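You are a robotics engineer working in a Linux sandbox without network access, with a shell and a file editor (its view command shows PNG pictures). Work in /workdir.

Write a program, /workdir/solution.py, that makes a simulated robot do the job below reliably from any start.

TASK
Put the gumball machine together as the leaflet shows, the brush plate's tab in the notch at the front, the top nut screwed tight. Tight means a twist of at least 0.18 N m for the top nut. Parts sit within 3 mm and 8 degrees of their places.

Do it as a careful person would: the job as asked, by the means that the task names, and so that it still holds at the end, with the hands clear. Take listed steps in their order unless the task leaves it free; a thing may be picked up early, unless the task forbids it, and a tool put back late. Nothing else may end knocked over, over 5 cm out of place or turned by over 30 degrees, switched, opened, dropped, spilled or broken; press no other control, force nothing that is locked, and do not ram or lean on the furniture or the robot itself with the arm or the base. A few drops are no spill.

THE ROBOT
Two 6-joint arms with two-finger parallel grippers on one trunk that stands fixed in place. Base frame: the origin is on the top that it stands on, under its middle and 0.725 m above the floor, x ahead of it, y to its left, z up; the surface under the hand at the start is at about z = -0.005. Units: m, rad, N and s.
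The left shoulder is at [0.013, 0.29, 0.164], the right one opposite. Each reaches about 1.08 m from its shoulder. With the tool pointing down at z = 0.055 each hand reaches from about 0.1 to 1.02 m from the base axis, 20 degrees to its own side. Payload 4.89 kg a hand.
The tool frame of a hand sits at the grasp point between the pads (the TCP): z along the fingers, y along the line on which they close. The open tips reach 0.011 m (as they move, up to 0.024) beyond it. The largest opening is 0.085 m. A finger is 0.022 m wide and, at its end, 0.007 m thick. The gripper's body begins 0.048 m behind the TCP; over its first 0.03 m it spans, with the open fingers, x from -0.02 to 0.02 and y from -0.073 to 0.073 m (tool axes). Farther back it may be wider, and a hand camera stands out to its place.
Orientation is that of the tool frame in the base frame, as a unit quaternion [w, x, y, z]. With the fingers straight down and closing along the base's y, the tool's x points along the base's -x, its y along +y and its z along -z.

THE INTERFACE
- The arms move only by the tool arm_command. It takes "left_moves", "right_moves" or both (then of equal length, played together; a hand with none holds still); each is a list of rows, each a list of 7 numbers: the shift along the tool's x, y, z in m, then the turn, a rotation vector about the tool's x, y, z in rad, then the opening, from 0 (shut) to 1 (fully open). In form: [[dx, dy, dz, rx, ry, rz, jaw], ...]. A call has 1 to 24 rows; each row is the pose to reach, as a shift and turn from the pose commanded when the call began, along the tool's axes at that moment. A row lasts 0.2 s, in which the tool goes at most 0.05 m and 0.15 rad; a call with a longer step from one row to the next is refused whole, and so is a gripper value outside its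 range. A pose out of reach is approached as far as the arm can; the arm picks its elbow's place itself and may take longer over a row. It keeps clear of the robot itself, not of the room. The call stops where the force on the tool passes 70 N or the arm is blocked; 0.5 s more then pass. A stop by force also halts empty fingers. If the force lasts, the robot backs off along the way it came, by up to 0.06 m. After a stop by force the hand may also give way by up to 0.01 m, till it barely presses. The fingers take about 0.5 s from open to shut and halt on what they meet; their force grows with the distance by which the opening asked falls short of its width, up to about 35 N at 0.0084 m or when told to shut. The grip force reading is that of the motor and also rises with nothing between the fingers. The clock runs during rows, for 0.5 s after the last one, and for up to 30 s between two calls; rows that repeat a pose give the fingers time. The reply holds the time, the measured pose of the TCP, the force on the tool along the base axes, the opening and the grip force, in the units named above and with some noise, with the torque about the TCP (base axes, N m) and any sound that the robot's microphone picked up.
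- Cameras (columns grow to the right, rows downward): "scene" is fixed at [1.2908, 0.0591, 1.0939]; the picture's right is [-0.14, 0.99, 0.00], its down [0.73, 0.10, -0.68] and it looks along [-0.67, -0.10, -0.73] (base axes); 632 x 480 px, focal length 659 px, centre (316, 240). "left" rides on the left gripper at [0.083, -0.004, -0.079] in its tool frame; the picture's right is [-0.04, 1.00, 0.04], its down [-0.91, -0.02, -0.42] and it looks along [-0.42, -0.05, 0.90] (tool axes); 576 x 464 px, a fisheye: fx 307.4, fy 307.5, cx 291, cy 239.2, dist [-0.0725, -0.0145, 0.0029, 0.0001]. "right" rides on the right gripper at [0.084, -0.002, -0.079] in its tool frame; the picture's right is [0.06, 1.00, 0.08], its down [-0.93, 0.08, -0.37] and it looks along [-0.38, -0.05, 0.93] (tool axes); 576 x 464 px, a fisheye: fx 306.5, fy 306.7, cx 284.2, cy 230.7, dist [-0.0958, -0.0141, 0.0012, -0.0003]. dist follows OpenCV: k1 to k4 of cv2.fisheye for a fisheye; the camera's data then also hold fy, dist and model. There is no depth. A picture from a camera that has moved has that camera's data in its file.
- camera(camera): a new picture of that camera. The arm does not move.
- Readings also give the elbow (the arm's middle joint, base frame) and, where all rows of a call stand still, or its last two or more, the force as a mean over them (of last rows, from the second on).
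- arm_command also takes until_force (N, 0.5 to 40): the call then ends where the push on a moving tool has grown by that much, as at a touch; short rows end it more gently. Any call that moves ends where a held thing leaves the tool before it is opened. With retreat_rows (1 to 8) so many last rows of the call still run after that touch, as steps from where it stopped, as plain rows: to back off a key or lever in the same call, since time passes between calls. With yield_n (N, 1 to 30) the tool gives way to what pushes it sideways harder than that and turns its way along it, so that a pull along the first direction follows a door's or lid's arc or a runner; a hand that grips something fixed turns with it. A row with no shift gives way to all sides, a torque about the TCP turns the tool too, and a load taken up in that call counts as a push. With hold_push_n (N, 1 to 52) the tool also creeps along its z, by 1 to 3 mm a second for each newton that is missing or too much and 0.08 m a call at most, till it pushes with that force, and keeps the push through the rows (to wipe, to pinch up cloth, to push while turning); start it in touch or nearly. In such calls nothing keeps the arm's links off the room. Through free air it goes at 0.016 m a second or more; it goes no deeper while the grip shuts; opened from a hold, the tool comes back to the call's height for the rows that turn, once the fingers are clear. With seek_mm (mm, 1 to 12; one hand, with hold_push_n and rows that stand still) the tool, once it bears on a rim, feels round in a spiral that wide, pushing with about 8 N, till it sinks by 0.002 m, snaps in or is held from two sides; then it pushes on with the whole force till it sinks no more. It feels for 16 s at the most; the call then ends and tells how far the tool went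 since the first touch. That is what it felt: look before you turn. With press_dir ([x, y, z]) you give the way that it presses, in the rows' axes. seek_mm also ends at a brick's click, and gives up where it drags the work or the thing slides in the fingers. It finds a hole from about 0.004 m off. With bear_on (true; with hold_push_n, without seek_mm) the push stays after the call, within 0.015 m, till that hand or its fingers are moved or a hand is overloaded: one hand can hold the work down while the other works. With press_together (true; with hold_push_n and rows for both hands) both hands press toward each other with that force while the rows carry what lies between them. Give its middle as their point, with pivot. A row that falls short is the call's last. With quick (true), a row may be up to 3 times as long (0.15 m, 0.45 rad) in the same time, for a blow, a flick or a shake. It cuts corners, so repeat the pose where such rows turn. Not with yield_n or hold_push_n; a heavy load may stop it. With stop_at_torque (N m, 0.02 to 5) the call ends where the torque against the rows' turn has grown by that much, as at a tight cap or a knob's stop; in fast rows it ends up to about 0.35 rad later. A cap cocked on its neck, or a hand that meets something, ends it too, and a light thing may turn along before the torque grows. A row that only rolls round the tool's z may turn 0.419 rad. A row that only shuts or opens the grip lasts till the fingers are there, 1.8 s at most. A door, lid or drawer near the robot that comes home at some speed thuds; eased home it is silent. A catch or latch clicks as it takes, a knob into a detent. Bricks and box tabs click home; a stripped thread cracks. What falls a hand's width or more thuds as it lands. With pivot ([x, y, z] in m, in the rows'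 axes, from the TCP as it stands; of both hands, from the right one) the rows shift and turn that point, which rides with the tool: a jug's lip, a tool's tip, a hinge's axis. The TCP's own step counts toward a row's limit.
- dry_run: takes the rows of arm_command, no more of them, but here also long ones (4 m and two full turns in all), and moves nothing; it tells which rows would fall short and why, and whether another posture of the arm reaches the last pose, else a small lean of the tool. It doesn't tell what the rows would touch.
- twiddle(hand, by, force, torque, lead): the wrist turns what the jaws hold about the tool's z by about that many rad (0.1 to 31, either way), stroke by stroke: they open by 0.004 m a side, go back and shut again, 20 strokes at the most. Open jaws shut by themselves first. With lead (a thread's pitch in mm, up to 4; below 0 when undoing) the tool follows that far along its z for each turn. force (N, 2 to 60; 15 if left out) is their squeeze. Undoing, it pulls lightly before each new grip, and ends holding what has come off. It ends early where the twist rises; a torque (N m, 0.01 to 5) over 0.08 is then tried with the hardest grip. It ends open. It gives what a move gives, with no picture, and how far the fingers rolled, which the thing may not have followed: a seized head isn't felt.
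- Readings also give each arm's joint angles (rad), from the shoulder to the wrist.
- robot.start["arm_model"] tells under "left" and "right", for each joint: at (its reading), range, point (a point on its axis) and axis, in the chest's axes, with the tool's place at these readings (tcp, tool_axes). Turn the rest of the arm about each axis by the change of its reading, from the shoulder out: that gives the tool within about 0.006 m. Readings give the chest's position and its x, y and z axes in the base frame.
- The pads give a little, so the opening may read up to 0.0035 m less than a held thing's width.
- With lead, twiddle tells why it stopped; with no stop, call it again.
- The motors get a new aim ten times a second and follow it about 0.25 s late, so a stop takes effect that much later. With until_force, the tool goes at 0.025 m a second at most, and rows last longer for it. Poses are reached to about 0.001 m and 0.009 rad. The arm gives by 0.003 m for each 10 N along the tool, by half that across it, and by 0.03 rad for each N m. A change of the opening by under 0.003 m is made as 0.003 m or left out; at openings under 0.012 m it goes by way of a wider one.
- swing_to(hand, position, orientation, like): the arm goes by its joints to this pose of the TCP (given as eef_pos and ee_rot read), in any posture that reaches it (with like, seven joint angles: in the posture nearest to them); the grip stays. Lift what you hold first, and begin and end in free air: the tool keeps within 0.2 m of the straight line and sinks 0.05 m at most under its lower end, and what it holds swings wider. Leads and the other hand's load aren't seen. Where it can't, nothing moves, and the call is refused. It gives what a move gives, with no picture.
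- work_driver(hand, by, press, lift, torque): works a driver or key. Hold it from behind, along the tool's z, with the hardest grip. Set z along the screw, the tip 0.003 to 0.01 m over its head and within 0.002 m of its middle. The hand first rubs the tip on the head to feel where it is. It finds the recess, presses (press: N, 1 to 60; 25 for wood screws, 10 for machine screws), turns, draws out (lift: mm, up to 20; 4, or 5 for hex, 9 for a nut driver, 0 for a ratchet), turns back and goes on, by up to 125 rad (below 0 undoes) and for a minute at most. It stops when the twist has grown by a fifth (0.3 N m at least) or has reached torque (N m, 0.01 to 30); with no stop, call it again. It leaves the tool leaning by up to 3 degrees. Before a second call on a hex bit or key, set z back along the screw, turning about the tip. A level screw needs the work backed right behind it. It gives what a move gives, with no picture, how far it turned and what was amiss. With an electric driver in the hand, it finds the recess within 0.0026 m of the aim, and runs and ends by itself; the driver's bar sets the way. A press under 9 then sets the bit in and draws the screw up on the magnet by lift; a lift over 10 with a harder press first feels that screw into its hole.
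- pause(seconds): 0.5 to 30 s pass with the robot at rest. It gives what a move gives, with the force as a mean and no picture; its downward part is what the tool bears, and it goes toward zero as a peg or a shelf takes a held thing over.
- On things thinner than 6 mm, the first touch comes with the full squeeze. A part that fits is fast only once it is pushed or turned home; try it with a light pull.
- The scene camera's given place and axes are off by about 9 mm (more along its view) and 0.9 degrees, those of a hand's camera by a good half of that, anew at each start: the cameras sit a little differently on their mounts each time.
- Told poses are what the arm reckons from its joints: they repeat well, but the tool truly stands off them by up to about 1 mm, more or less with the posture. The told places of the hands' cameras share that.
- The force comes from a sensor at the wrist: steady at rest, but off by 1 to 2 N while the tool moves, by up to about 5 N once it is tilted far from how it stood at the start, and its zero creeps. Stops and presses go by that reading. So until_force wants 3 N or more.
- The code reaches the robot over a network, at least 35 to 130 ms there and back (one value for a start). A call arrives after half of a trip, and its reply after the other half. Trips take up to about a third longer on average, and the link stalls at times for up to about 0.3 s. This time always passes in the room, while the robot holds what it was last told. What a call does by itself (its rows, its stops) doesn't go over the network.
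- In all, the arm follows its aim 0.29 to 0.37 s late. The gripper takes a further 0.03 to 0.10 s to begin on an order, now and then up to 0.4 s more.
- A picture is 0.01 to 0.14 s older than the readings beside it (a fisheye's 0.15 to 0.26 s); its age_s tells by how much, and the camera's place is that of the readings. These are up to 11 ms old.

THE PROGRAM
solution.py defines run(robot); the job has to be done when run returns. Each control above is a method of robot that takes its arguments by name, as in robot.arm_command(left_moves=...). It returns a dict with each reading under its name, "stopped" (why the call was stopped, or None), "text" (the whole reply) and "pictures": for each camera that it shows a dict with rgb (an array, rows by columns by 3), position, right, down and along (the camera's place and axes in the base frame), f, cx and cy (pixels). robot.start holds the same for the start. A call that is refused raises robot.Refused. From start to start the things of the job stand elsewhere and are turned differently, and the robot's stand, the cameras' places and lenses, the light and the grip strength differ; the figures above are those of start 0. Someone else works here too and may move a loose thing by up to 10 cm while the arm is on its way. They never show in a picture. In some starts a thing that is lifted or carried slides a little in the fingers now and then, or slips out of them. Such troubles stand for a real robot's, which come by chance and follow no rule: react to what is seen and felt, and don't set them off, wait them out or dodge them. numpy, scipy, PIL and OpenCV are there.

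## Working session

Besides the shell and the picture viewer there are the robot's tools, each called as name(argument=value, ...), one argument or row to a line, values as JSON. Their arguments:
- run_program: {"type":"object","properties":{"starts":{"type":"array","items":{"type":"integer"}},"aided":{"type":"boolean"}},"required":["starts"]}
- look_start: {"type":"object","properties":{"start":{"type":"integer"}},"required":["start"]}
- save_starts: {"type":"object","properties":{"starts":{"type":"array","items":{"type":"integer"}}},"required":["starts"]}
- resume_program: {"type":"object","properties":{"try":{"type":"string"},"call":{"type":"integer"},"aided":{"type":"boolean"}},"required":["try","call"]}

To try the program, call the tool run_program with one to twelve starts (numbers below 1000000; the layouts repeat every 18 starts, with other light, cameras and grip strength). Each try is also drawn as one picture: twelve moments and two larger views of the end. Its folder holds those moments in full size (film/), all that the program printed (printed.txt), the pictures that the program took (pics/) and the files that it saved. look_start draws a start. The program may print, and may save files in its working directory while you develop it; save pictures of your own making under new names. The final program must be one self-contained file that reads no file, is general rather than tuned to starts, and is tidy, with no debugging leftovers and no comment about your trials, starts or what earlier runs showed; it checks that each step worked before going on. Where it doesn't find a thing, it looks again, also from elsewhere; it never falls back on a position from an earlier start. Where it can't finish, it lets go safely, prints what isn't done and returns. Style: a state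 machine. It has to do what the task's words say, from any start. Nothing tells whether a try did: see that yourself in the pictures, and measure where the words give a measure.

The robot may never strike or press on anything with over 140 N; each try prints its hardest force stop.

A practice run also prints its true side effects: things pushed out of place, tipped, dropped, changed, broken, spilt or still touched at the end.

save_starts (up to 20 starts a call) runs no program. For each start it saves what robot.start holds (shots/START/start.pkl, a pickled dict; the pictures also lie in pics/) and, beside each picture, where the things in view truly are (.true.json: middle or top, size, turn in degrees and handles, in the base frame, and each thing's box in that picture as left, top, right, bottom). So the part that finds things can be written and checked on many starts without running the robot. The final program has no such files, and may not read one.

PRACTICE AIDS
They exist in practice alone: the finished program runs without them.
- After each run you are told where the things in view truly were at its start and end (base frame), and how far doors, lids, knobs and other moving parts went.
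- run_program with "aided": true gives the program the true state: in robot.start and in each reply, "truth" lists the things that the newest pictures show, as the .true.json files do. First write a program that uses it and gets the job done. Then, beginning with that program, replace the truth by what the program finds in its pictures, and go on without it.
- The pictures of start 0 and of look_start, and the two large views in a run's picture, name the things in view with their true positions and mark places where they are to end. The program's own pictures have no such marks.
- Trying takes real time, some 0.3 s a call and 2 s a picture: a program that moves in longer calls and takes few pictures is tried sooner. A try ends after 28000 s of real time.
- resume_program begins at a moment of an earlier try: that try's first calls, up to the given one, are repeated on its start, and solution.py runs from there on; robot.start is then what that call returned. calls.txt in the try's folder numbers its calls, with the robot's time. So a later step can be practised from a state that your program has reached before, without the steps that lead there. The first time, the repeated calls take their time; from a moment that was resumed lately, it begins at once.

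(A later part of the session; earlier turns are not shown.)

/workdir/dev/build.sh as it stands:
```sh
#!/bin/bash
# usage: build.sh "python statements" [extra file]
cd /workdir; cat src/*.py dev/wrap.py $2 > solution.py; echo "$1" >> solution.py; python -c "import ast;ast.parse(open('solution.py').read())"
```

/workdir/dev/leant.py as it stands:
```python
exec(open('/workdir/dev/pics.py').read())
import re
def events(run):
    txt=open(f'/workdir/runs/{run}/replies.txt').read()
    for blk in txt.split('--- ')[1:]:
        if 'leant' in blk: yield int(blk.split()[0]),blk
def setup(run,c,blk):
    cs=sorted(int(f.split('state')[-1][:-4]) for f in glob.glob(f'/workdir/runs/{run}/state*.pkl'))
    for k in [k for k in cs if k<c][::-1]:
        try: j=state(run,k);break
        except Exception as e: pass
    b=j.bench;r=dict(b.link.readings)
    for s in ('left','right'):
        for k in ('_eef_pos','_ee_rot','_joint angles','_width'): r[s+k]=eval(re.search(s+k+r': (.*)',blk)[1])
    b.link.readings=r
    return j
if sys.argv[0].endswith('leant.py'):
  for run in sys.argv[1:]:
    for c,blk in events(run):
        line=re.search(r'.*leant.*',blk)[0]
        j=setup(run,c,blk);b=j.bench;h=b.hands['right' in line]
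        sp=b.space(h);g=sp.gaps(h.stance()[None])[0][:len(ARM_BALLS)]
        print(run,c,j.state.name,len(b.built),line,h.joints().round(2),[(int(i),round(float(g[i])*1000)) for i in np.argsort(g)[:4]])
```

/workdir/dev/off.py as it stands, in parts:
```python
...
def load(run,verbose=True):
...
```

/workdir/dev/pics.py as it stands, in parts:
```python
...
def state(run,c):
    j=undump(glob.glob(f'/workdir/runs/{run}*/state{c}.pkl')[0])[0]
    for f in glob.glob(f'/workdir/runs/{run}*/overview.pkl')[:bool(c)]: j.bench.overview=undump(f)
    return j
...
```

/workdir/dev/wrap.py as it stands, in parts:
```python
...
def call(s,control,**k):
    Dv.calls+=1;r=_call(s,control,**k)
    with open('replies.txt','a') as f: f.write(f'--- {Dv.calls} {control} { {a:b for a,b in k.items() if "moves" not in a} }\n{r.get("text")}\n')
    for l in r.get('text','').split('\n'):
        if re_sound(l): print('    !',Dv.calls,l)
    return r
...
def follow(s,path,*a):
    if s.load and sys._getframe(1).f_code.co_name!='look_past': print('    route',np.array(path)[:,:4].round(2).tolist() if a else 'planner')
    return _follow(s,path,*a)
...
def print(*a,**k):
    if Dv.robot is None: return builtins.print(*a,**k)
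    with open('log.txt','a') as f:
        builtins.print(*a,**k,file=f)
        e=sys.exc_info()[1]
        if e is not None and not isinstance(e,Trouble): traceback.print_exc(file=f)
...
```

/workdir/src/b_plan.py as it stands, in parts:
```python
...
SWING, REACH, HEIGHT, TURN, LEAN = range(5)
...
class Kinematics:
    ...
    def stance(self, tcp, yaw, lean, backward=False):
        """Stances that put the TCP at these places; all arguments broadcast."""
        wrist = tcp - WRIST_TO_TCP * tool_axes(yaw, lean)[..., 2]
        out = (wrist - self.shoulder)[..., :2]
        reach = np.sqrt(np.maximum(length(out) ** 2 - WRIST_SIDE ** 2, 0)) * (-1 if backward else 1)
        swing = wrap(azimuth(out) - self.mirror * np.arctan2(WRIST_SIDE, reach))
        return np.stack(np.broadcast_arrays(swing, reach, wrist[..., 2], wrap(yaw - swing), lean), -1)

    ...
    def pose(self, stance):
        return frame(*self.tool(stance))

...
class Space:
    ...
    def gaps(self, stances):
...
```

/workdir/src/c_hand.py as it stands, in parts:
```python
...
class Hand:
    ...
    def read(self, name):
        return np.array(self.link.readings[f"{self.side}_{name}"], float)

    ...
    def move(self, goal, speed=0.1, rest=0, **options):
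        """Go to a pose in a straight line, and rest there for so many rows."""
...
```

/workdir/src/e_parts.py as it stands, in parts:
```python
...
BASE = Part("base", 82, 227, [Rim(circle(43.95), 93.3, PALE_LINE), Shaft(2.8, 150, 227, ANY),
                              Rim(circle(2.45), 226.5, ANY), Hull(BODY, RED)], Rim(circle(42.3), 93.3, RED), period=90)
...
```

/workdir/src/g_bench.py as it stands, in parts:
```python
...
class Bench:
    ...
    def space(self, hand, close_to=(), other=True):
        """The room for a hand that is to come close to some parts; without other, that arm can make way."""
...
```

View /tmp/v.png

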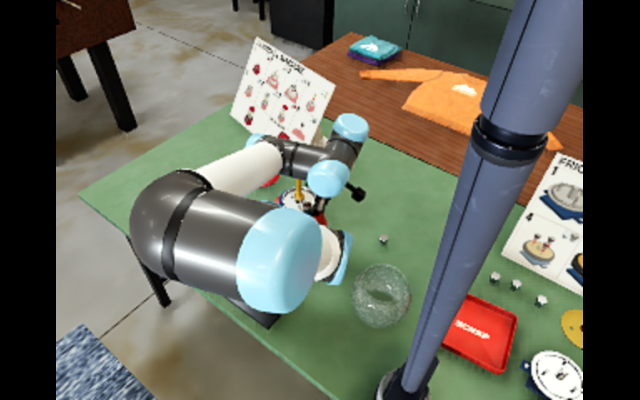

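```bash
cd /workdir && cat dev/wrap.py; cat dev/p_mast.py; sed -n 300,315p runs/076_start638/calls.txt | cut -c1-150; ls runs/076_start638/state* | tr '\n' ' '; cat src/c_hand.py
```

```text
# ---- development wrapper ----
import pickle,time,os,sys,glob,traceback
np.set_printoptions(precision=4,suppress=True,linewidth=200)
class Dv: calls=0;robot=None;pics=0;job=None;stop=None;resume=None;scene=()
def _ids(): return {**{'P'+k:v for k,v in globals().items() if isinstance(v,Part)},**{'S%d'%i:s for i,s in enumerate(STEPS)},**{'T'+s.name:s for s in State},**{'C'+k:v for k,v in globals().items() if isinstance(v,type) and v.__module__==Part.__module__},'robot':Dv.robot}
def dump(o,f):
    I={id(v):k for k,v in _ids().items() if v is not None}
    class P(pickle.Pickler):
        def persistent_id(s,x): return I.get(id(x))
    with open(f,'wb') as h: P(h).dump(o)
def undump(f):
    I=_ids()
    class U(pickle.Unpickler):
        def persistent_load(s,k): return I[k]
    return U(open(f,'rb')).load()
Lens.__getstate__=lambda s:{**{k:v for k,v in vars(s).items() if k!='all_rays'},'_shape':s.all_rays.shape}
def _set(s,d): h,w,_=d.pop('_shape');vars(s).update(d);s.all_rays=s.rays(np.stack(np.meshgrid(np.arange(w),np.arange(h)),-1))
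Lens.__setstate__=_set
View.__getstate__=lambda s:{k:v for k,v in vars(s).items() if k in('rgb','lens','told','balls','solids')}
def _setv(s,d): vars(s).update(d);s.smooth=cv2.GaussianBlur(s.rgb.astype(np.float32),(0,0),0.8);s.clear=s.unblocked()
View.__setstate__=_setv
def note(tag,*a):
    if a and isinstance(a[0],Thing):
        t,w=a[:2];R=a[2][:3,:3] if len(a)>2 else np.eye(3)
        print('   ',tag,t.part.name,'pic',Dv.pics-1,'agree %.2f seen %.2f'%(t.agreement,t.seen),'shift',((t.position-w.position)@R*1e3).round(2),'turn',(rotation_vector(t.pose[:3,:3]@w.pose[:3,:3].T)@R/DEG).round(2),'at',t.position)
    else: print('   ',tag,*a)
_call=Link.call
def call(s,control,**k):
    Dv.calls+=1;r=_call(s,control,**k)
    with open('replies.txt','a') as f: f.write(f'--- {Dv.calls} {control} { {a:b for a,b in k.items() if "moves" not in a} }\n{r.get("text")}\n')
    for l in r.get('text','').split('\n'):
        if re_sound(l): print('    !',Dv.calls,l)
    return r
def re_sound(l): return any(w in l for w in('sound','heard','click','thud','crack','left the','slip'))
Link.call=call
_look=Bench.look
def look(s,hand,close=False):
    v=_look(s,hand,close);j=Dv.job
    dump(dict(view=v,side=hand.side,tool=hand.pose(),state=j.state.name,things=s.things,built=s.built,held=hand.load,grip=j.grip and {k:v for k,v in vars(j.grip).items() if k!='hand'},scale=s.scale,table=s.table,call=Dv.calls,readings={k:v for k,v in s.link.readings.items() if k not in('pictures','arm_model')}),'pic%03d.pkl'%Dv.pics);Dv.pics+=1
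    return v
Bench.look=look
_act=Job.act
def act(s):
    n=len(s.bench.built)
    rd=s.bench.link.readings;s.bench.link.readings={k:v for k,v in rd.items() if k!='pictures'}
    ov,s.bench.overview=s.bench.overview,[]
    if ov and not os.path.exists('overview.pkl'): dump(ov,'overview.pkl')
    dump((s,Dv.calls,Dv.pics),'state%d.pkl'%Dv.calls) if not os.path.exists('state%d.pkl'%Dv.calls) else None
    s.bench.overview=ov
    print('[call %d t %.0f real %.0f] %d %s'%(Dv.calls,rd['time'],time.time()-Dv.t0,n,s.state.name),flush=True)
    if Dv.stop and (n,s.state.name)==Dv.stop and Dv.acted: return State.DONE
    Dv.acted=True
    r=_act(s)
    if s.state is State.CHOOSE and s.grip: print('    grip',s.grip.hand.side,s.grip.hold,s.grip.side,'yaws %.0f %.0f room %.0f'%(s.grip.pick_yaw/DEG,s.grip.place_yaw/DEG,s.grip.room*1e3),'' if s.spot is None else s.spot[:2,3])
    return r
Job.act=act
def run(robot):
    Dv.robot=robot;Dv.t0=time.time();Dv.acted=False
    if Dv.resume:
        Dv.job,Dv.calls,Dv.pics=undump(glob.glob('/workdir/runs/%s*/state%d.pkl'%Dv.resume)[0]);Dv.job.bench.link.readings=robot.start;Dv.job.bench.overview=undump(glob.glob('/workdir/runs/%s*/overview.pkl'%Dv.resume[0])[0])
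    else: Dv.job=Job(robot)
    try: (probe if 'probe' in globals() else Job.run)(Dv.job)
    except Exception: traceback.print_exc(file=sys.stdout)
def tru(j,*names):
    r=j.bench.link.call('camera',camera='scene')
    print('    TRUE',[(t['name'],t['centre'],t['foot_top_z'],t['yaw']) for t in r.get('truth',[]) if any(n in t['name'] for n in names)])

NM={'lid':'gumball machine lid','base':'gumball machine base'}
def vs_truth(t):
    T=[x for x in (getattr(Dv,'truth',None) or []) if x['name']==NM.get(t.part.name,t.part.name)]
    if not T: return ''
    c=apply(t.sized,np.array([{'brush plate':16.5,'base':6.3}.get(t.part.name,0),0,t.part.height/2])*MM)
    return 'true-est %s tall %+.0f'%(((np.array(T[0]['centre'])-c)*1e3).round(0),np.diff(T[0]['foot_top_z'])[0]*1e3-t.part.height*t.scale)+(' yaw %.0f'%(wrap((360/t.part.period)*((T[0]['yaw']-90)*DEG-yaw_of(t.pose)))*t.part.period/360/DEG) if t.part.period else '')
_call2=Link.call
def call2(s,control,**k):
    r=_call2(s,control,**k)
    if control=='camera': Dv.truth=r.get('truth')
    if control=='twiddle': print('    twiddle',k['torque'],r['fingers rolled'],r['stopped'])
    return r
Link.call=call2
_fit=Thing.fitted
def fitted(s,*a,**k):
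    r=_fit(s,*a,**k);who=sys._getframe(1).f_code.co_name
    if who in('approach','grasp','follow_machine','check_base','aim'): print('    fit %s pic %d agree %.2f seen %.2f shift'%(s.part.name,Dv.pics-1,r.agreement,r.seen),((r.position-s.position)*1e3).round(1),'yaw %.1f'%(wrap(yaw_of(r.pose)-yaw_of(s.pose))/DEG),vs_truth(r))
    if who=='free_fit': Dv.free=max(getattr(Dv,'free',0),r.agreement)
    return r
Thing.fitted=fitted
_ch=Job.check_hold
def check_hold(s):
    w=s.hand.load;Dv.free=0
    try: return _ch(s)
    finally:
        t=s.hand.load;p=s.step.low+5;d=(t.point(p)-w.point(p))*1e3;a=rotation_vector(t.pose[:3,:3]@w.pose[:3,:3].T)/DEG
        print('    %s pic %d agree %.2f free %.2f slide'%('SLID' if length(d)>1.5 or length(a)>2 else 'hold',Dv.pics-1,t.agreement,Dv.free),d.round(1),'turn',a.round(1),vs_truth(s.hand.carried()))
Job.check_hold=check_hold
_feel=Hand.feel
def feel(s,shift,force):
    f=s.read('force');r=_feel(s,shift,force);j=Dv.job
    if j.state.name!='GRASP' or r: print('    feel',r,'h %.1f'%(j.height() if s.load else (apply(s.pose(),(-PAD_HALF_WIDTH,0,PAD_TIP))[2]-j.bench.table)/j.metres(1)),'df',(s.read('force')-f).round(1))
    return r
Hand.feel=feel

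_follow=Hand.follow
def follow(s,path,*a):
    if s.load and sys._getframe(1).f_code.co_name!='look_past': print('    route',np.array(path)[:,:4].round(2).tolist() if a else 'planner')
    return _follow(s,path,*a)
Hand.follow=follow
_find=Bench.find
def find(s,part,views,*a,**k):
    r=_find(s,part,views,*a,**k)
    if Dv.job and Dv.job.state.name!='SURVEY': t=s.things.get(part);print('    find',part.name,'pic',Dv.pics-1,r and ('%.2f'%t.agreement,t.part.tip,t.middle,t.pose[:3,2],vs_truth(t)))
    return r
Bench.find=find
import builtins
def print(*a,**k):
    if Dv.robot is None: return builtins.print(*a,**k)
    with open('log.txt','a') as f:
        builtins.print(*a,**k,file=f)
        e=sys.exc_info()[1]
        if e is not None and not isinstance(e,Trouble): traceback.print_exc(file=f)
_sits=Job.sits
def sits(s,t):
    r=_sits(s,t);w=s.seated(s.step);e=inverse(w.pose)@t.pose
    print('    sits',r,t.part.name,'pic %d agree %.2f seen %.1f off'%(Dv.pics-1,t.agreement,t.seen),((t.middle-w.middle)*1e3).round(1),'tilt %.1f yaw %.1f'%(tilt_of(e)/DEG,yaw_of(e)/DEG),vs_truth(w))
    return r
Job.sits=sits
def probe(j):
    b=j.bench;b.look_round();h=b.hands[0];R=b.hands[1]
    b.travel(h,h.arm.stance(np.array([.33,.45,.36]),.6,0))
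    def gap(p):
        c,r=h.arm.balls(h.arm.stance(np.array(p),.6,0)[None],h.shape());g=ball_gaps(c,MAST_BALLS[:,:3],MAST_BALLS[:,3])[0]-r
        return '%.0f (%d) all %.0f'%(g.min()*1e3,g.argmin(),1e3*b.space(h).clearance(h.arm.stance(np.array(p),.6,0)))
    for p in [(x,y,.25) for y in (.483,.44) for x in (.28,.267,.257,.247,.237,.227)]:
        r=b.link.robot.dry_run(left_moves=h.rows([frame(p,tool_axes(.6,0))]))
        print(p,gap(p),r['text'][:260].replace('\n',' | '))
    p=(.262,.475,.27);h.move(frame(p,tool_axes(.6,0)),.05,rest=2);print(gap(p),h.pose()[:3,3],h.joints(),[l for l in b.link.readings['text'].split('\n') if 'leant' in l or 'short' in l])
    yaws=all_round(24);axes=tool_axes(yaws,75*DEG)
    for dd in (.3,.4):
        st=R.arm.stance(np.array([-.07,.03,.45])-dd*(axes@R.mount[:3,2])-axes@R.mount[:3,3],yaws,75*DEG)
        ok=np.flatnonzero(b.space(R).clearance(st)>0.03);print(ok)
        for i in ok[::2][:3]:
            try: b.travel(R,st[i]);b.look(R)
            except Trouble as e: print(e)
300 589.5 s arm_command
301 591.0 s arm_command
302 591.0 s camera
303 592.8 s arm_command
304 592.9 s camera
305 595.2 s arm_command
306 595.2 s camera
307 599.9 s arm_command
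308 599.9 s camera
309 601.9 s arm_command
310 601.9 s camera
311 604.8 s arm_command
312 604.9 s camera
313 609.9 s arm_command
314 610.0 s camera
315 611.9 s arm_command
runs/076_start638/state0.pkl runs/076_start638/state103.pkl runs/076_start638/state106.pkl runs/076_start638/state112.pkl runs/076_start638/state118.pkl runs/076_start638/state122.pkl runs/076_start638/state130.pkl runs/076_start638/state132.pkl runs/076_start638/state135.pkl runs/076_start638/state141.pkl runs/076_start638/state144.pkl runs/076_start638/state150.pkl runs/076_start638/state156.pkl runs/076_start638/state160.pkl runs/076_start638/state168.pkl runs/076_start638/state170.pkl runs/076_start638/state173.pkl runs/076_start638/state178.pkl runs/076_start638/state181.pkl runs/076_start638/state223.pkl runs/076_start638/state229.pkl runs/076_start638/state236.pkl runs/076_start638/state241.pkl runs/076_start638/state249.pkl runs/076_start638/state252.pkl runs/076_start638/state255.pkl runs/076_start638/state260.pkl runs/076_start638/state263.pkl runs/076_start638/state269.pkl runs/076_start638/state275.pkl runs/076_start638/state279.pkl runs/076_start638/state287.pkl runs/076_start638/state289.pkl runs/076_start638/state292.pkl runs/076_start638/state297.pkl runs/076_start638/state300.pkl runs/076_start638/state306.pkl runs/076_start638/state312.pkl runs/076_start638/state316.pkl runs/076_start638/state32.pkl runs/076_start638/state324.pkl runs/076_start638/state326.pkl runs/076_start638/state329.pkl runs/076_start638/state335.pkl runs/076_start638/state340.pkl runs/076_start638/state349.pkl runs/076_start638/state355.pkl runs/076_start638/state40.pkl runs/076_start638/state44.pkl runs/076_start638/state52.pkl runs/076_start638/state54.pkl runs/076_start638/state57.pkl runs/076_start638/state64.pkl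 runs/076_start638/state67.pkl runs/076_start638/state73.pkl runs/076_start638/state79.pkl runs/076_start638/state83.pkl runs/076_start638/state91.pkl runs/076_start638/state93.pkl runs/076_start638/state96.pkl 
# ---------------------------------------------------------------------------------------------
# The hands
# ---------------------------------------------------------------------------------------------

class Link:
    """The way to the robot; it keeps the newest readings."""

    def __init__(self, robot):
        self.robot, self.readings = robot, robot.start

    def call(self, control, **arguments):
        try:
            reply = getattr(self.robot, control)(**arguments)
        except self.robot.Refused as refusal:
            raise Trouble(f"{control} was refused: {refusal}") from refusal
        if "left_eef_pos" in reply:
            self.readings = reply
        return reply


class Hand:
    """One arm with its gripper and camera; load is the thing that it holds, in the tool frame."""

    ROWS_PER_CALL = 24

    def __init__(self, link, side):
        self.link, self.side = link, side
        self.arm = Kinematics(side, link.readings)
        self.opening = MAX_OPENING
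        self.load = None
        self.mount = inverse(self.pose()) @ told_pose(link.readings["pictures"][side])
        self.lens = Lens(link.readings["pictures"][side])

    def read(self, name):
        return np.array(self.link.readings[f"{self.side}_{name}"], float)

    def pose(self):
        return frame(self.read("eef_pos"), Rotation.from_quat(np.roll(self.read("ee_rot"), -1)).as_matrix())

    def joints(self):
        return np.delete(self.read("joint angles"), 2)

    def stance(self):
        return min((self.arm.stance_of(self.pose(), backward) for backward in (False, True)),
                   key=lambda stance: abs(wrap(self.arm.mirror * stance[SWING] - self.joints()[0])))

    def shut(self):
        return self.read("width") < 0.0015

    def carried(self):
        """The load in the base frame."""
        return replace(self.load, pose=self.pose() @ self.load.pose)

    def shape(self, opening=None):
        return hand_balls(self.read("width") if opening is None else opening, self.mount[:3, 3])

    def load_shape(self):
        return self.load.balls() if self.load else np.zeros((0, 4))

    def balls(self):
        """Balls (x, y, z, radius) that cover the arm with its foot and its load."""
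        centres, radii = self.arm.balls(self.stance()[None], np.concatenate([self.shape(), self.load_shape()]))
        foot = [(*self.arm.shoulder[:2], 0.1, 0.07), (*self.arm.shoulder[:2], 0.03, 0.09)]
        return np.concatenate([foot, np.column_stack([centres[0], radii])])

    def rows(self, poses):
        steps = [inverse(self.pose()) @ pose for pose in poses]
        return [[*map(float, step[:3, 3]), *map(float, rotation_vector(step[:3, :3])),
                 float(self.opening / MAX_OPENING)] for step in steps]

    def play(self, poses, **options):
        """Go through the poses, one to a row; whether a stop that the options ask for ended it early."""
        for batch in np.array_split(np.array(poses), -(-len(poses) // self.ROWS_PER_CALL)):
            stopped = self.link.call("arm_command", **{f"{self.side}_moves": self.rows(batch)}, **options)["stopped"]
            if self.load and self.shut():
                raise Trouble(f"the {self.load.part.name} slipped out of the fingers")
            if stopped and not options:
                raise Trouble(stopped)
            if stopped:
                return True
            give = 0.012 + 0.0005 * options.get("until_force", 0)
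            if length(self.pose()[:3, 3] - batch[-1][:3, 3]) > give and "hold_push_n" not in options:
                raise Trouble(f"the {self.side} arm fell short")
        return False

    def move(self, goal, speed=0.1, rest=0, **options):
        """Go to a pose in a straight line, and rest there for so many rows."""
        start = self.pose()
        shift, turn = goal[:3, 3] - start[:3, 3], rotation_vector(goal[:3, :3] @ start[:3, :3].T)
        count = int(max(length(shift) / (0.2 * speed), length(turn) / 0.1)) + 1
        poses = [frame(start[:3, 3] + share * shift, rotation(share * turn) @ start[:3, :3])
                 for share in np.arange(1, count + 1) / count]
        return self.play(poses + [goal] * rest, **options)

    def feel(self, shift, force):
        """Move slowly by the shift; whether a push of that force ended the move early."""
        speed = max(0.012, length(shift) / 4.6)
        return self.move(shifted(self.pose(), shift), speed, until_force=force)

    def stances_for(self, places):
        """The stances that bring the load's foot to these places (x, y, z, the hand's yaw and lean)."""
        yaws, leans = places[:, 3], places[:, 4]
        return self.arm.stance(places[:, :3] - tool_axes(yaws, leans) @ self.load.position, yaws, leans)

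    def follow(self, path, to_stances=np.asarray):
        """Go along a path, slowing to a rest at each corner."""
        poses, speed = [], 0.13 if self.load else 0.2
        for first, second in itertools.pairwise(path):
            stances = to_stances(np.linspace(first, second, 21))
            tcp, axes = self.arm.tool(stances)
            turns = rotation_vector(axes[1:] @ axes[:-1].transpose(0, 2, 1))
            count = int(20 * max(length(np.diff(tcp, axis=0)).max() / (0.2 * speed),
                                 length(turns).max() / (0.65 * speed),
                                 np.abs(np.diff(stances[:, SWING])).max() / (0.5 * speed))) + 1
            shares = np.cumsum([0.5] + [1] * (count - 1) + [0.35, 0.15, 0]) / count
            poses += map(self.arm.pose, to_stances(first + np.outer(shares, second - first)))
        self.play(poses + poses[-1:])

    def swing_to(self, stance):
        pose = self.arm.pose(stance)
        self.link.call("swing_to", hand=self.side, position=pose[:3, 3].tolist(),
                       orientation=np.roll(Rotation.from_matrix(pose[:3, :3]).as_quat(), 1).tolist(),
                       like=np.insert(self.arm.joints(stance[None])[0][0], 2, 0).tolist())

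    def grip(self, opening):
        """Ask for an opening; the opening that the fingers reach."""
        self.opening = float(np.clip(opening, 0, MAX_OPENING))
        self.play([self.pose()] * 2)
        return float(self.read("width"))
```

```bash
cd /workdir && cat > dev/p_sh.py <<'E'
def probe(j):
    b=j.bench;h=b.hands[0]
    def rep(tag):
        r=b.link.readings;g=b.space(h).gaps(h.stance()[None])[0]
        print(tag,h.stance().round(3),'gap %.1f'%(g[:5].min()*250),[l for l in r['text'].split('\n') if 'leant' in l or 'short' in l])
    rep('start')
    for reach in (0.36,0.2):
        s=h.stance();s[SWING]=0.9;s[HEIGHT]=0.6;h.follow([h.stance(),s]);s=s.copy();s[REACH]=reach;s[LEAN]=0;h.follow([h.stance(),s]);rep('reach')
        for sw in np.arange(0.97,1.13,0.02):
            s=s.copy();s[SWING]=sw;h.move(h.arm.pose(s),0.02,rest=2);rep('  sw')
            if 'leant' in b.link.readings['text']:
                r=b.link.call('pause',seconds=0.5);rep('  pause')
        r=b.link.call('camera',camera='left');print([(t['name'],t['centre'],t['yaw']) for t in r.get('truth',[]) if 'globe' in t['name'] or 'base' in t['name']])
        r=b.link.call('camera',camera='scene');print([(t['name'],t['centre'],t['yaw']) for t in r.get('truth',[]) if 'globe' in t['name'] or 'base' in t['name']])
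E
dev/build.sh "Dv.resume=('076_start638',306)" dev/p_sh.py
```

```text
(no output)
```

resume_program(
  try="076_start638",
  call=306,
  aided=true,
)

```text
start 638: the program ran to its end; ended at 638 s after 30 calls; force stops 0; side effects: gum globe is still touched; picture: runs/077_start638/film.png
truly, at the start (base frame, m): candy wheel middle [0.16, 0.651, 0.004], turned -121.0 degrees; brush plate middle [0.198, 0.315, -0.001], turned -176.0 degrees; rod sleeve middle [0.257, 0.852, 0.031], turned -130.0 degrees; gasket middle [0.159, 0.846, -0.006], turned -106.0 degrees; globe middle [0.158, 0.148, 0.049], turned -172.0 degrees; gumball machine lid middle [0.341, 0.686, 0.006], turned 154.0 degrees; top nut middle [0.342, 0.241, 0.002], turned 67.0 degrees; thumb nut middle [0.404, -0.049, 0.004], turned 157.0 degrees; thumb nut middle [0.415, -0.099, 0.004], turned -180.0 degrees; thumb nut middle [0.406, -0.164, 0.004], turned 179.0 degrees; leaflet middle [0.593, -0.246, 0.122], turned -91.0 degrees; scrap tray middle [0.241, -0.058, 0.004], turned -83.0 degrees; clamp plate middle [0.404, -0.273, -0.002], turned -91.0 degrees
truly, at the end (base frame, m): gasket middle [0.267, 0.484, 0.067], turned -117.0 degrees; globe middle [0.267, 0.485, 0.13], turned -86.0 degrees; gumball machine lid middle [0.267, 0.484, 0.198], turned 135.0 degrees; top nut middle [0.342, 0.241, 0.002], turned 67.0 degrees; gumball machine base middle [0.261, 0.486, 0.107], turned -114.0 degrees
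```

```bash
cd /workdir && cat runs/077_start638/log.txt; grep -n "GLOBE = " -A8 src/*.py
```

```text
start [ 0.397  0.454  0.473 -0.391  0.609] gap 77.9 []
reach [ 0.9    0.361  0.6   -0.391  0.001] gap 35.1 []
  sw [ 0.969  0.36   0.6   -0.388  0.002] gap 26.2 []
  sw [ 0.991  0.359  0.6   -0.396 -0.006] gap 23.3 []
  sw [ 1.01   0.36   0.6   -0.386  0.001] gap 20.6 []
  sw [ 1.03   0.36   0.6   -0.391  0.002] gap 17.4 []
  sw [ 1.048  0.36   0.6   -0.39   0.001] gap 14.6 ['the left upper arm leant on something, up to 13 N']
  pause [ 1.048  0.361  0.6   -0.39   0.001] gap 14.6 ['the left upper arm leant on something, up to 13 N']
  sw [ 1.07   0.36   0.6   -0.393 -0.   ] gap 11.2 ['the left upper arm leant on something, up to 33 N']
  pause [ 1.07   0.36   0.6   -0.393 -0.   ] gap 11.2 ['the left upper arm leant on something, up to 14 N']
  sw [ 1.091  0.36   0.6   -0.391 -0.   ] gap 7.9 ['the left upper arm leant on something, up to 31 N']
  pause [ 1.091  0.36   0.6   -0.391 -0.   ] gap 7.9 ['the left upper arm leant on something, up to 14 N']
  sw [ 1.108  0.36   0.6   -0.391 -0.002] gap 5.1 ['the left upper arm leant on something, up to 32 N']
  pause [ 1.108  0.36   0.6   -0.391 -0.002] gap 5.1 ['the left upper arm leant on something, up to 16 N']
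[('globe', [0.267, 0.482, 0.13], -85.0), ('gumball machine base', [0.26, 0.483, 0.107], -114.0)]
[('globe', [0.267, 0.482, 0.13], -85.0), ('gumball machine base', [0.26, 0.483, 0.107], -114.0)]
reach [ 0.9    0.2    0.6   -0.393 -0.001] gap 35.1 []
  sw [ 0.969  0.199  0.6   -0.385 -0.001] gap 26.2 []
  sw [ 0.99   0.2    0.6   -0.389 -0.001] gap 23.5 []
  sw [ 1.01   0.2    0.6   -0.393  0.001] gap 20.6 []
  sw [ 1.03   0.201  0.6   -0.395  0.003] gap 17.6 []
  sw [ 1.046  0.201  0.6   -0.385  0.003] gap 14.9 []
  sw [ 1.07   0.2    0.6   -0.393  0.003] gap 11.3 []
  sw [ 1.091  0.198  0.6   -0.391 -0.008] gap 7.9 ['the left upper arm leant on something, up to 15 N']
  pause [ 1.091  0.198  0.6   -0.391 -0.008] gap 7.9 ['the left upper arm leant on something, up to 15 N']
  sw [ 1.111  0.2    0.601 -0.392  0.003] gap 4.7 ['the left upper arm leant on something, up to 33 N']
  pause [ 1.111  0.2    0.6   -0.392  0.003] gap 4.7 ['the left upper arm leant on something, up to 18 N']
[('globe', [0.267, 0.485, 0.13], -86.0), ('gumball machine base', [0.261, 0.486, 0.107], -114.0)]
[('globe', [0.267, 0.485, 0.13], -86.0), ('gumball machine base', [0.261, 0.486, 0.107], -114.0)]
src/e_parts.py:200:GLOBE = Part("globe", 67, 115, [Ball(63.9, 57.6, 84, DARK_LINE)], Ball(66.7, 57.6, 84, SHADOW),
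src/e_parts.py-201-             details=[Rim(circle(-46.5), 115, NOT_GREEN), Rim(circle(49.8), 115, NOT_GREEN),
src/e_parts.py-202-                      Rim(circle(47.5), 6.5, DARK_LINE)])
src/e_parts.py-203-LID = marked("lid", 52.7, 31, [Rim(circle(52.7), 9, RED), Rim(circle(-3.2), 31, BRIGHT)],
src/e_parts.py-204-             opaque=[(circle(54.5)[::3], 4, 10)])
src/e_parts.py-205-NUT = Part("top nut", 12, 23.6, [Rim(circle(11.05), 23.5, ANY)], Rim(circle(11.05), 23.5, NOT_GREEN),
src/e_parts.py-206-           opaque=[(circle(13), 0, 24)])
src/e_parts.py-207-BODY = np.concatenate([at_height(circle(65.6, 3.8), 1), at_height(circle(65.6, 3.8), 8),
src/e_parts.py-208-                       at_height(circle(58.3, 4.1), 68.3)])
--
src/e_parts.py:212:LYING_GLOBE = Part("globe", 76, 115,
src/e_parts.py-213-                   GLOBE.features + [Lip(circle(49.5), 57.6 + 57.1 * end, GLASS, end) for end in (1, -1)],
src/e_parts.py-214-                   Ball(66.7, 66.7, 84, SHADOW), period=180, tip=90, lying=66.7)
src/e_parts.py-215-LYING_SLEEVE = Part("rod sleeve", 43, 80, [drum(7.15, 3.4, 80, YELLOW, 4), drum(14.3, 0, 3.4, YELLOW, 2)],
src/e_parts.py-216-                    Ball(7.15, 10.8, 14, YELLOW), period=360, tip=95.3, lying=10.8, play=33)
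src/e_parts.py-217-LYING_NUT = Part("top nut", 17, 23.6, [Gleam(11.5, 11, 23.6, NOT_GREEN, 1.2), Gleam(7.4, 11, 0, NOT_GREEN, 0.75)],
src/e_parts.py-218-                 Ball(10, 12, 20, NOT_GREEN), period=360, tip=90, lying=12)
src/e_parts.py-219-UPTURNED_NUT = Part("top nut", 12, 23.6, [Rim(circle(7.4), 0, ANY), Rim(circle(-3), 0, BRIGHT)],
src/e_parts.py-220-                    Rim(circle(11.3), 12.6, NOT_GREEN), tip=180, lying=11.8)
```

```bash
cd /workdir && cat > /tmp/q.py <<'E'
exec(open('/workdir/dev/leant.py').read())
for c in (32,252,306,312,316,340,355):
    j=state('076_start638',c);b=j.bench
    print(c,j.state.name,b.things[BASE].position,b.scale,b.hands[0].arm.shoulder)
E
python /tmp/q.py; tail -40 runs/076_start638/log.txt; ls runs/077_start638/film runs/077_start638/pics; rm -f /tmp/v.png; cp runs/077_start638/film.png /tmp/v.png
```

```text
32 CHOOSE [ 0.2636  0.4733 -0.0115] 1.0356265365413304 [0.0601 0.42   0.1639]
252 AIM [ 0.2651  0.472  -0.0115] 1.0356265365413304 [0.0601 0.42   0.1639]
306 NEXT [ 0.2641  0.472  -0.0115] 1.0356265365413304 [0.0601 0.42   0.1639]
312 APPROACH [ 0.2667  0.4786 -0.0115] 1.0356265365413304 [0.0601 0.42   0.1639]
316 GRASP [ 0.2667  0.4786 -0.0115] 1.0356265365413304 [0.0601 0.42   0.1639]
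340 TIGHTEN [ 0.2667  0.4786 -0.0115] 1.0356265365413304 [0.0601 0.42   0.1639]
355 NEXT [ 0.2672  0.4795 -0.0115] 1.0356265365413304 [0.0601 0.42   0.1639]
    feel False h 186.2 df [0.  0.2 0.3]
    feel True h 184.6 df [0.5 0.3 1.1]
[call 297 t 586 real 753] 5 RELEASE
[call 300 t 590 real 759] 5 INSPECT
    fit base pic 90 agree 0.73 seen 0.37 shift [-0.9  0.2  1.2] yaw 0.3 true-est [-0.  1. -0.] tall -1 yaw -0
    sits True lid pic 90 agree 0.71 seen 3.0 off [ 1.7 -0.7  0.5] tilt 1.3 yaw 0.0 true-est [-0.  0.  1.] tall -0
[call 306 t 595 real 765] 5 NEXT
[call 306 t 595 real 765] 6 CHOOSE
    grip left (0, -11) 0 yaws 352 412 room 11 
[call 306 t 595 real 766] 6 SIGHT
    fit lid pic 93 agree 0.77 seen 1.93 shift [2.6 6.6 0.8] yaw 0.0 true-est [-1. -1.  0.] tall -0
[call 312 t 605 real 784] 6 APPROACH
    fit top nut pic 94 agree 0.81 seen 1.00 shift [ 2.1 -0.9  0. ] yaw 0.0 true-est [-2.  2.  1.] tall -0
    fit top nut pic 95 agree 0.61 seen 1.00 shift [1.1 0.5 0. ] yaw 0.0 true-est [-3.  1.  1.] tall -0
[call 316 t 612 real 791] 6 GRASP
    fit top nut pic 96 agree 0.33 seen 0.81 shift [ 1.1 -0.5  0. ] yaw 0.0 true-est [-4.  0.  1.] tall -0
    hold pic 97 agree 0.49 free 0.55 slide [ 0.1 -0.1 -0. ] turn [-0.  0.  0.] true-est [-4.  1.  1.] tall -0
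[call 324 t 621 real 801] 6 CARRY
    route [[0.35, 0.24, 0.03, -0.13], [0.35, 0.24, 0.15, -0.13], [0.37, 0.4, 0.15, -0.13], [0.37, 0.4, 0.25, -0.13], [0.27, 0.48, 0.25, 0.92]]
[call 326 t 632 real 813] 6 AIM
    SLID pic 98 agree 0.68 free 0.72 slide [ 0.9 -0.3 -1.1] turn [-0.2 -0.1  0. ] true-est [-2. -2.  0.] tall -0
    fit lid pic 98 agree 0.80 seen 0.79 shift [0.4 0.1 0. ] yaw 0.0 true-est [-1. -1.  1.] tall -0
    hold pic 99 agree 0.80 free 0.88 slide [ 0.7  0.2 -0. ] turn [ 0. -0.  0.] true-est [-2. -1.  0.] tall -0
[call 329 t 634 real 817] 6 LOWER
    hold pic 100 agree 0.65 free 0.71 slide [-0.8  0.2 -0. ] turn [ 0. -0.  0.] true-est [-2. -2.  0.] tall +1
    feel True h 225.5 df [-0.3  0.5  0.3]
    feel True h 221.8 df [3.9 2.5 1.1]
[call 335 t 641 real 831] 6 SCREW
    feel True h 221.4 df [ 0.7  2.  -3.8]
[call 340 t 654 real 882] 6 TIGHTEN
    twiddle 0.28 14.992 None
    twiddle 0.28 14.992 None
    twiddle 0.28 5.079 the twist at the wrist rose to the torque asked for
    twiddle 0.28 5.969 the twist at the wrist rose to the torque asked for
[call 349 t 887 real 1511] 6 INSPECT
    fit lid pic 103 agree 1.00 seen 2.10 shift [0.5 0.9 0.7] yaw 0.0 true-est [-0. -1.  0.] tall -0
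    sits True top nut pic 103 agree 0.73 seen 3.0 off [-0.8 -0.7  1.2] tilt 0.0 yaw 0.0 true-est [-1. -1.  1.] tall -0
[call 355 t 893 real 1519] 6 NEXT
[call 355 t 893 real 1519] 7 FINISH
the gumball machine is put together
runs/077_start638/film:
00_0s.png
01_29s.png
02_77s.png
03_114s.png
04_142s.png
05_186s.png
06_235s.png
07_294s.png
08_363s.png
09_455s.png
10_564s.png
11_638s.png

runs/077_start638/pics:
348_left.json
348_left.png
363_left.json
363_left.png
364_scene.json
364_scene.png
377_left.json
377_left.png
378_scene.json
378_scene.png
```

View /tmp/v.png

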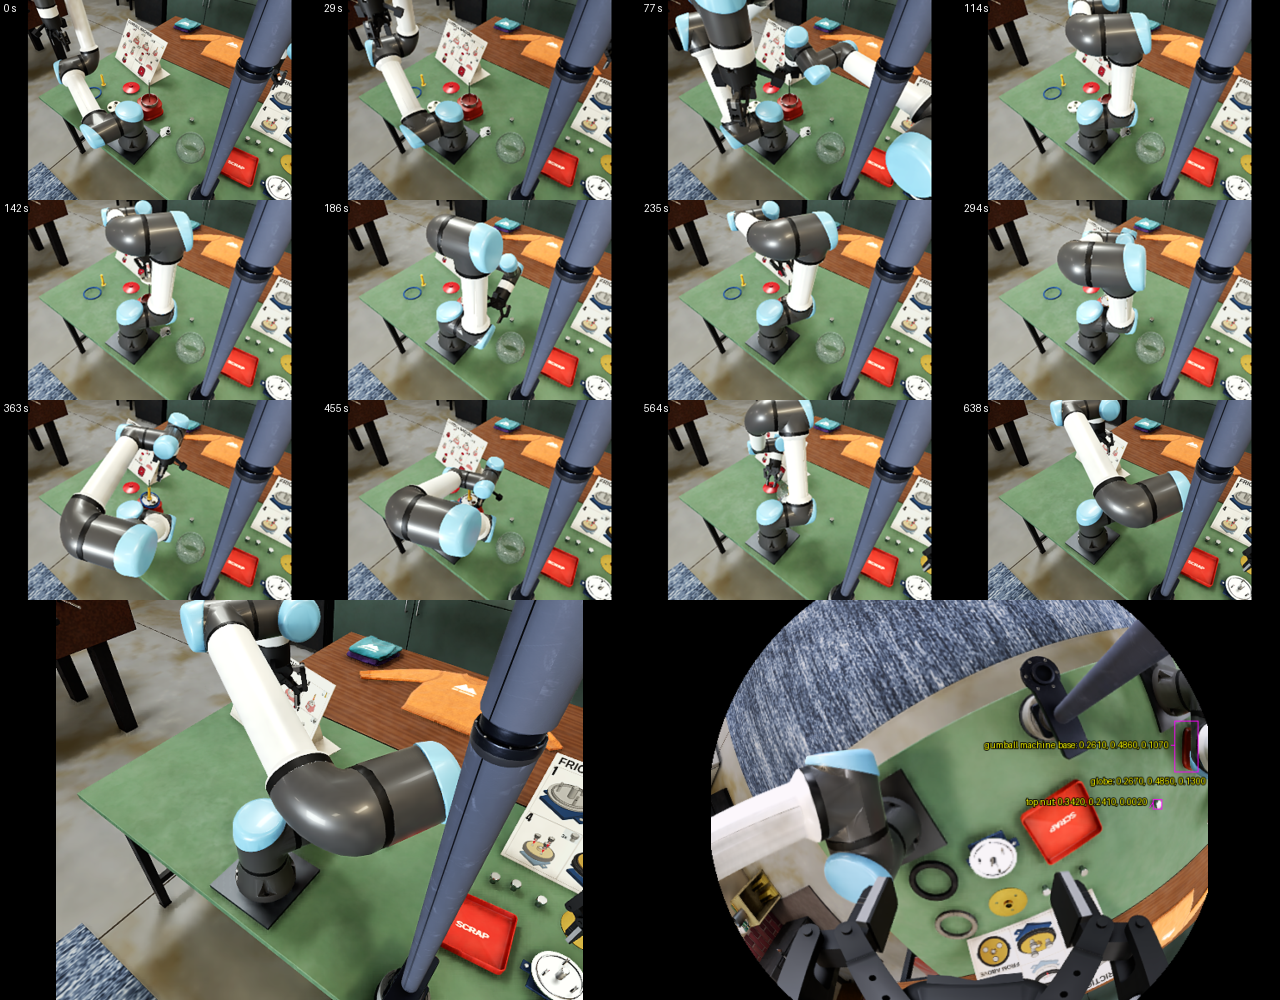

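```bash
cd /workdir && cat dev/t_all.py; grep -n "SHOULDER_BALLS\|UPPER_BALLS\|FOREARM_BALLS\|balls()\[" src/*.py; for s in 8 26 44 62 80; do [ -d shots/$s ] && python - <<E
import json,glob
for f in glob.glob('shots/$s/pics/*.true.json'):
    d=json.load(open(f))
    for t in (d if isinstance(d,list) else d.get('things',[])):
        if 'machine base' in t['name']: print($s,t['centre'],t['yaw'])
E
done
```

```text
exec(open('/workdir/dev/pics.py').read())
rng=np.random.default_rng(1)
for run in RUNS18[int(sys.argv[1])::2]:
    j=job_after_survey(run);T=dict(j.bench.things);b=j.bench;s='';u=''
    for n,step in enumerate(STEPS):
        b.things=dict(T);b.built=list(PARTS[:n]);part=step.part
        for q in b.built: b.things.pop(q)
        try: g,sp=plan_carry(b,step,[]);s+=' %s%d:%.0f%s'%(g.hand.side[0],g.hold[0],g.room*1e3,'' if sp is None else '*')
        except Trouble: s+=' X'
        if part is GASKET:
            try: plan_press(b)
            except Trouble: s+='(noP)'
        looks={WHEEL:UPTURNED_WHEEL,PLATE:UPTURNED_PLATE,LID:UPTURNED_LID}.get(part)
        src=b.things[part].position.copy();base=b.things[BASE].position
        for k in range(3 if looks else 0):
            for _ in range(100):
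                x=src+rng.uniform(0,1)*(base-src)+rng.normal(0,.04,3)*(1,1,0)
                if all(length(x-t.position)>(q.radius+looks.radius)*b.scale*MM for q,t in b.things.items() if q is not part) and share_of(b.overview,x[None],lambda v:v.table)>.5: break
            b.things[part]=resting(looks,x,rng.uniform(0,7),b.scale)
            try: g,picks,_=plan_pinch(b,b.things[part],[]);u+=' %.0f'%(g.clearance(b,[part],picks)*1e3)
            except Trouble: u+=' X'
    print(run[-3:],s,'|',u,flush=True)
src/b_plan.py:25:SHOULDER_BALLS, UPPER_BALLS, FOREARM_BALLS = 5, 21, 30
src/b_plan.py:172:        gaps = self.gaps(stances)[:, :SHOULDER_BALLS].min(1)
src/b_plan.py:198:        links, hand = slice(SHOULDER_BALLS, len(ARM_BALLS)), slice(len(ARM_BALLS), self.load_from - 4)
src/b_plan.py:202:        wrist, gripper = slice(FOREARM_BALLS, None), slice(len(ARM_BALLS) + 4, None)
src/b_plan.py:205:        limit(wrist, ball_gaps(centres[:, wrist], centres[:, :UPPER_BALLS], radii[:UPPER_BALLS]))
src/b_plan.py:206:        forearm = slice(UPPER_BALLS, FOREARM_BALLS + 3)
src/b_plan.py:209:        gaps[:, :SHOULDER_BALLS + 2] *= 4       # the shoulder moves on a fixed circle: it needs less room
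src/g_bench.py:30:        balls = np.concatenate([hand.balls()[:2 + len(ARM_BALLS)], self.other(hand).balls(), MAST_BALLS])
src/g_bench.py:47:        balls = self.other(hand).balls()[:None if other else 3]
src/g_bench.py:221:        self.leaflets = find_leaflets(views, np.array([hand.balls()[1, :3] for hand in self.hands]))
8 [0.258, 0.476, 0.107] -112.0
8 [0.258, 0.476, 0.107] -112.0
8 [0.258, 0.476, 0.107] -112.0
44 [0.258, 0.476, 0.107] -112.0
44 [0.258, 0.476, 0.107] -112.0
44 [0.258, 0.476, 0.107] -112.0
```

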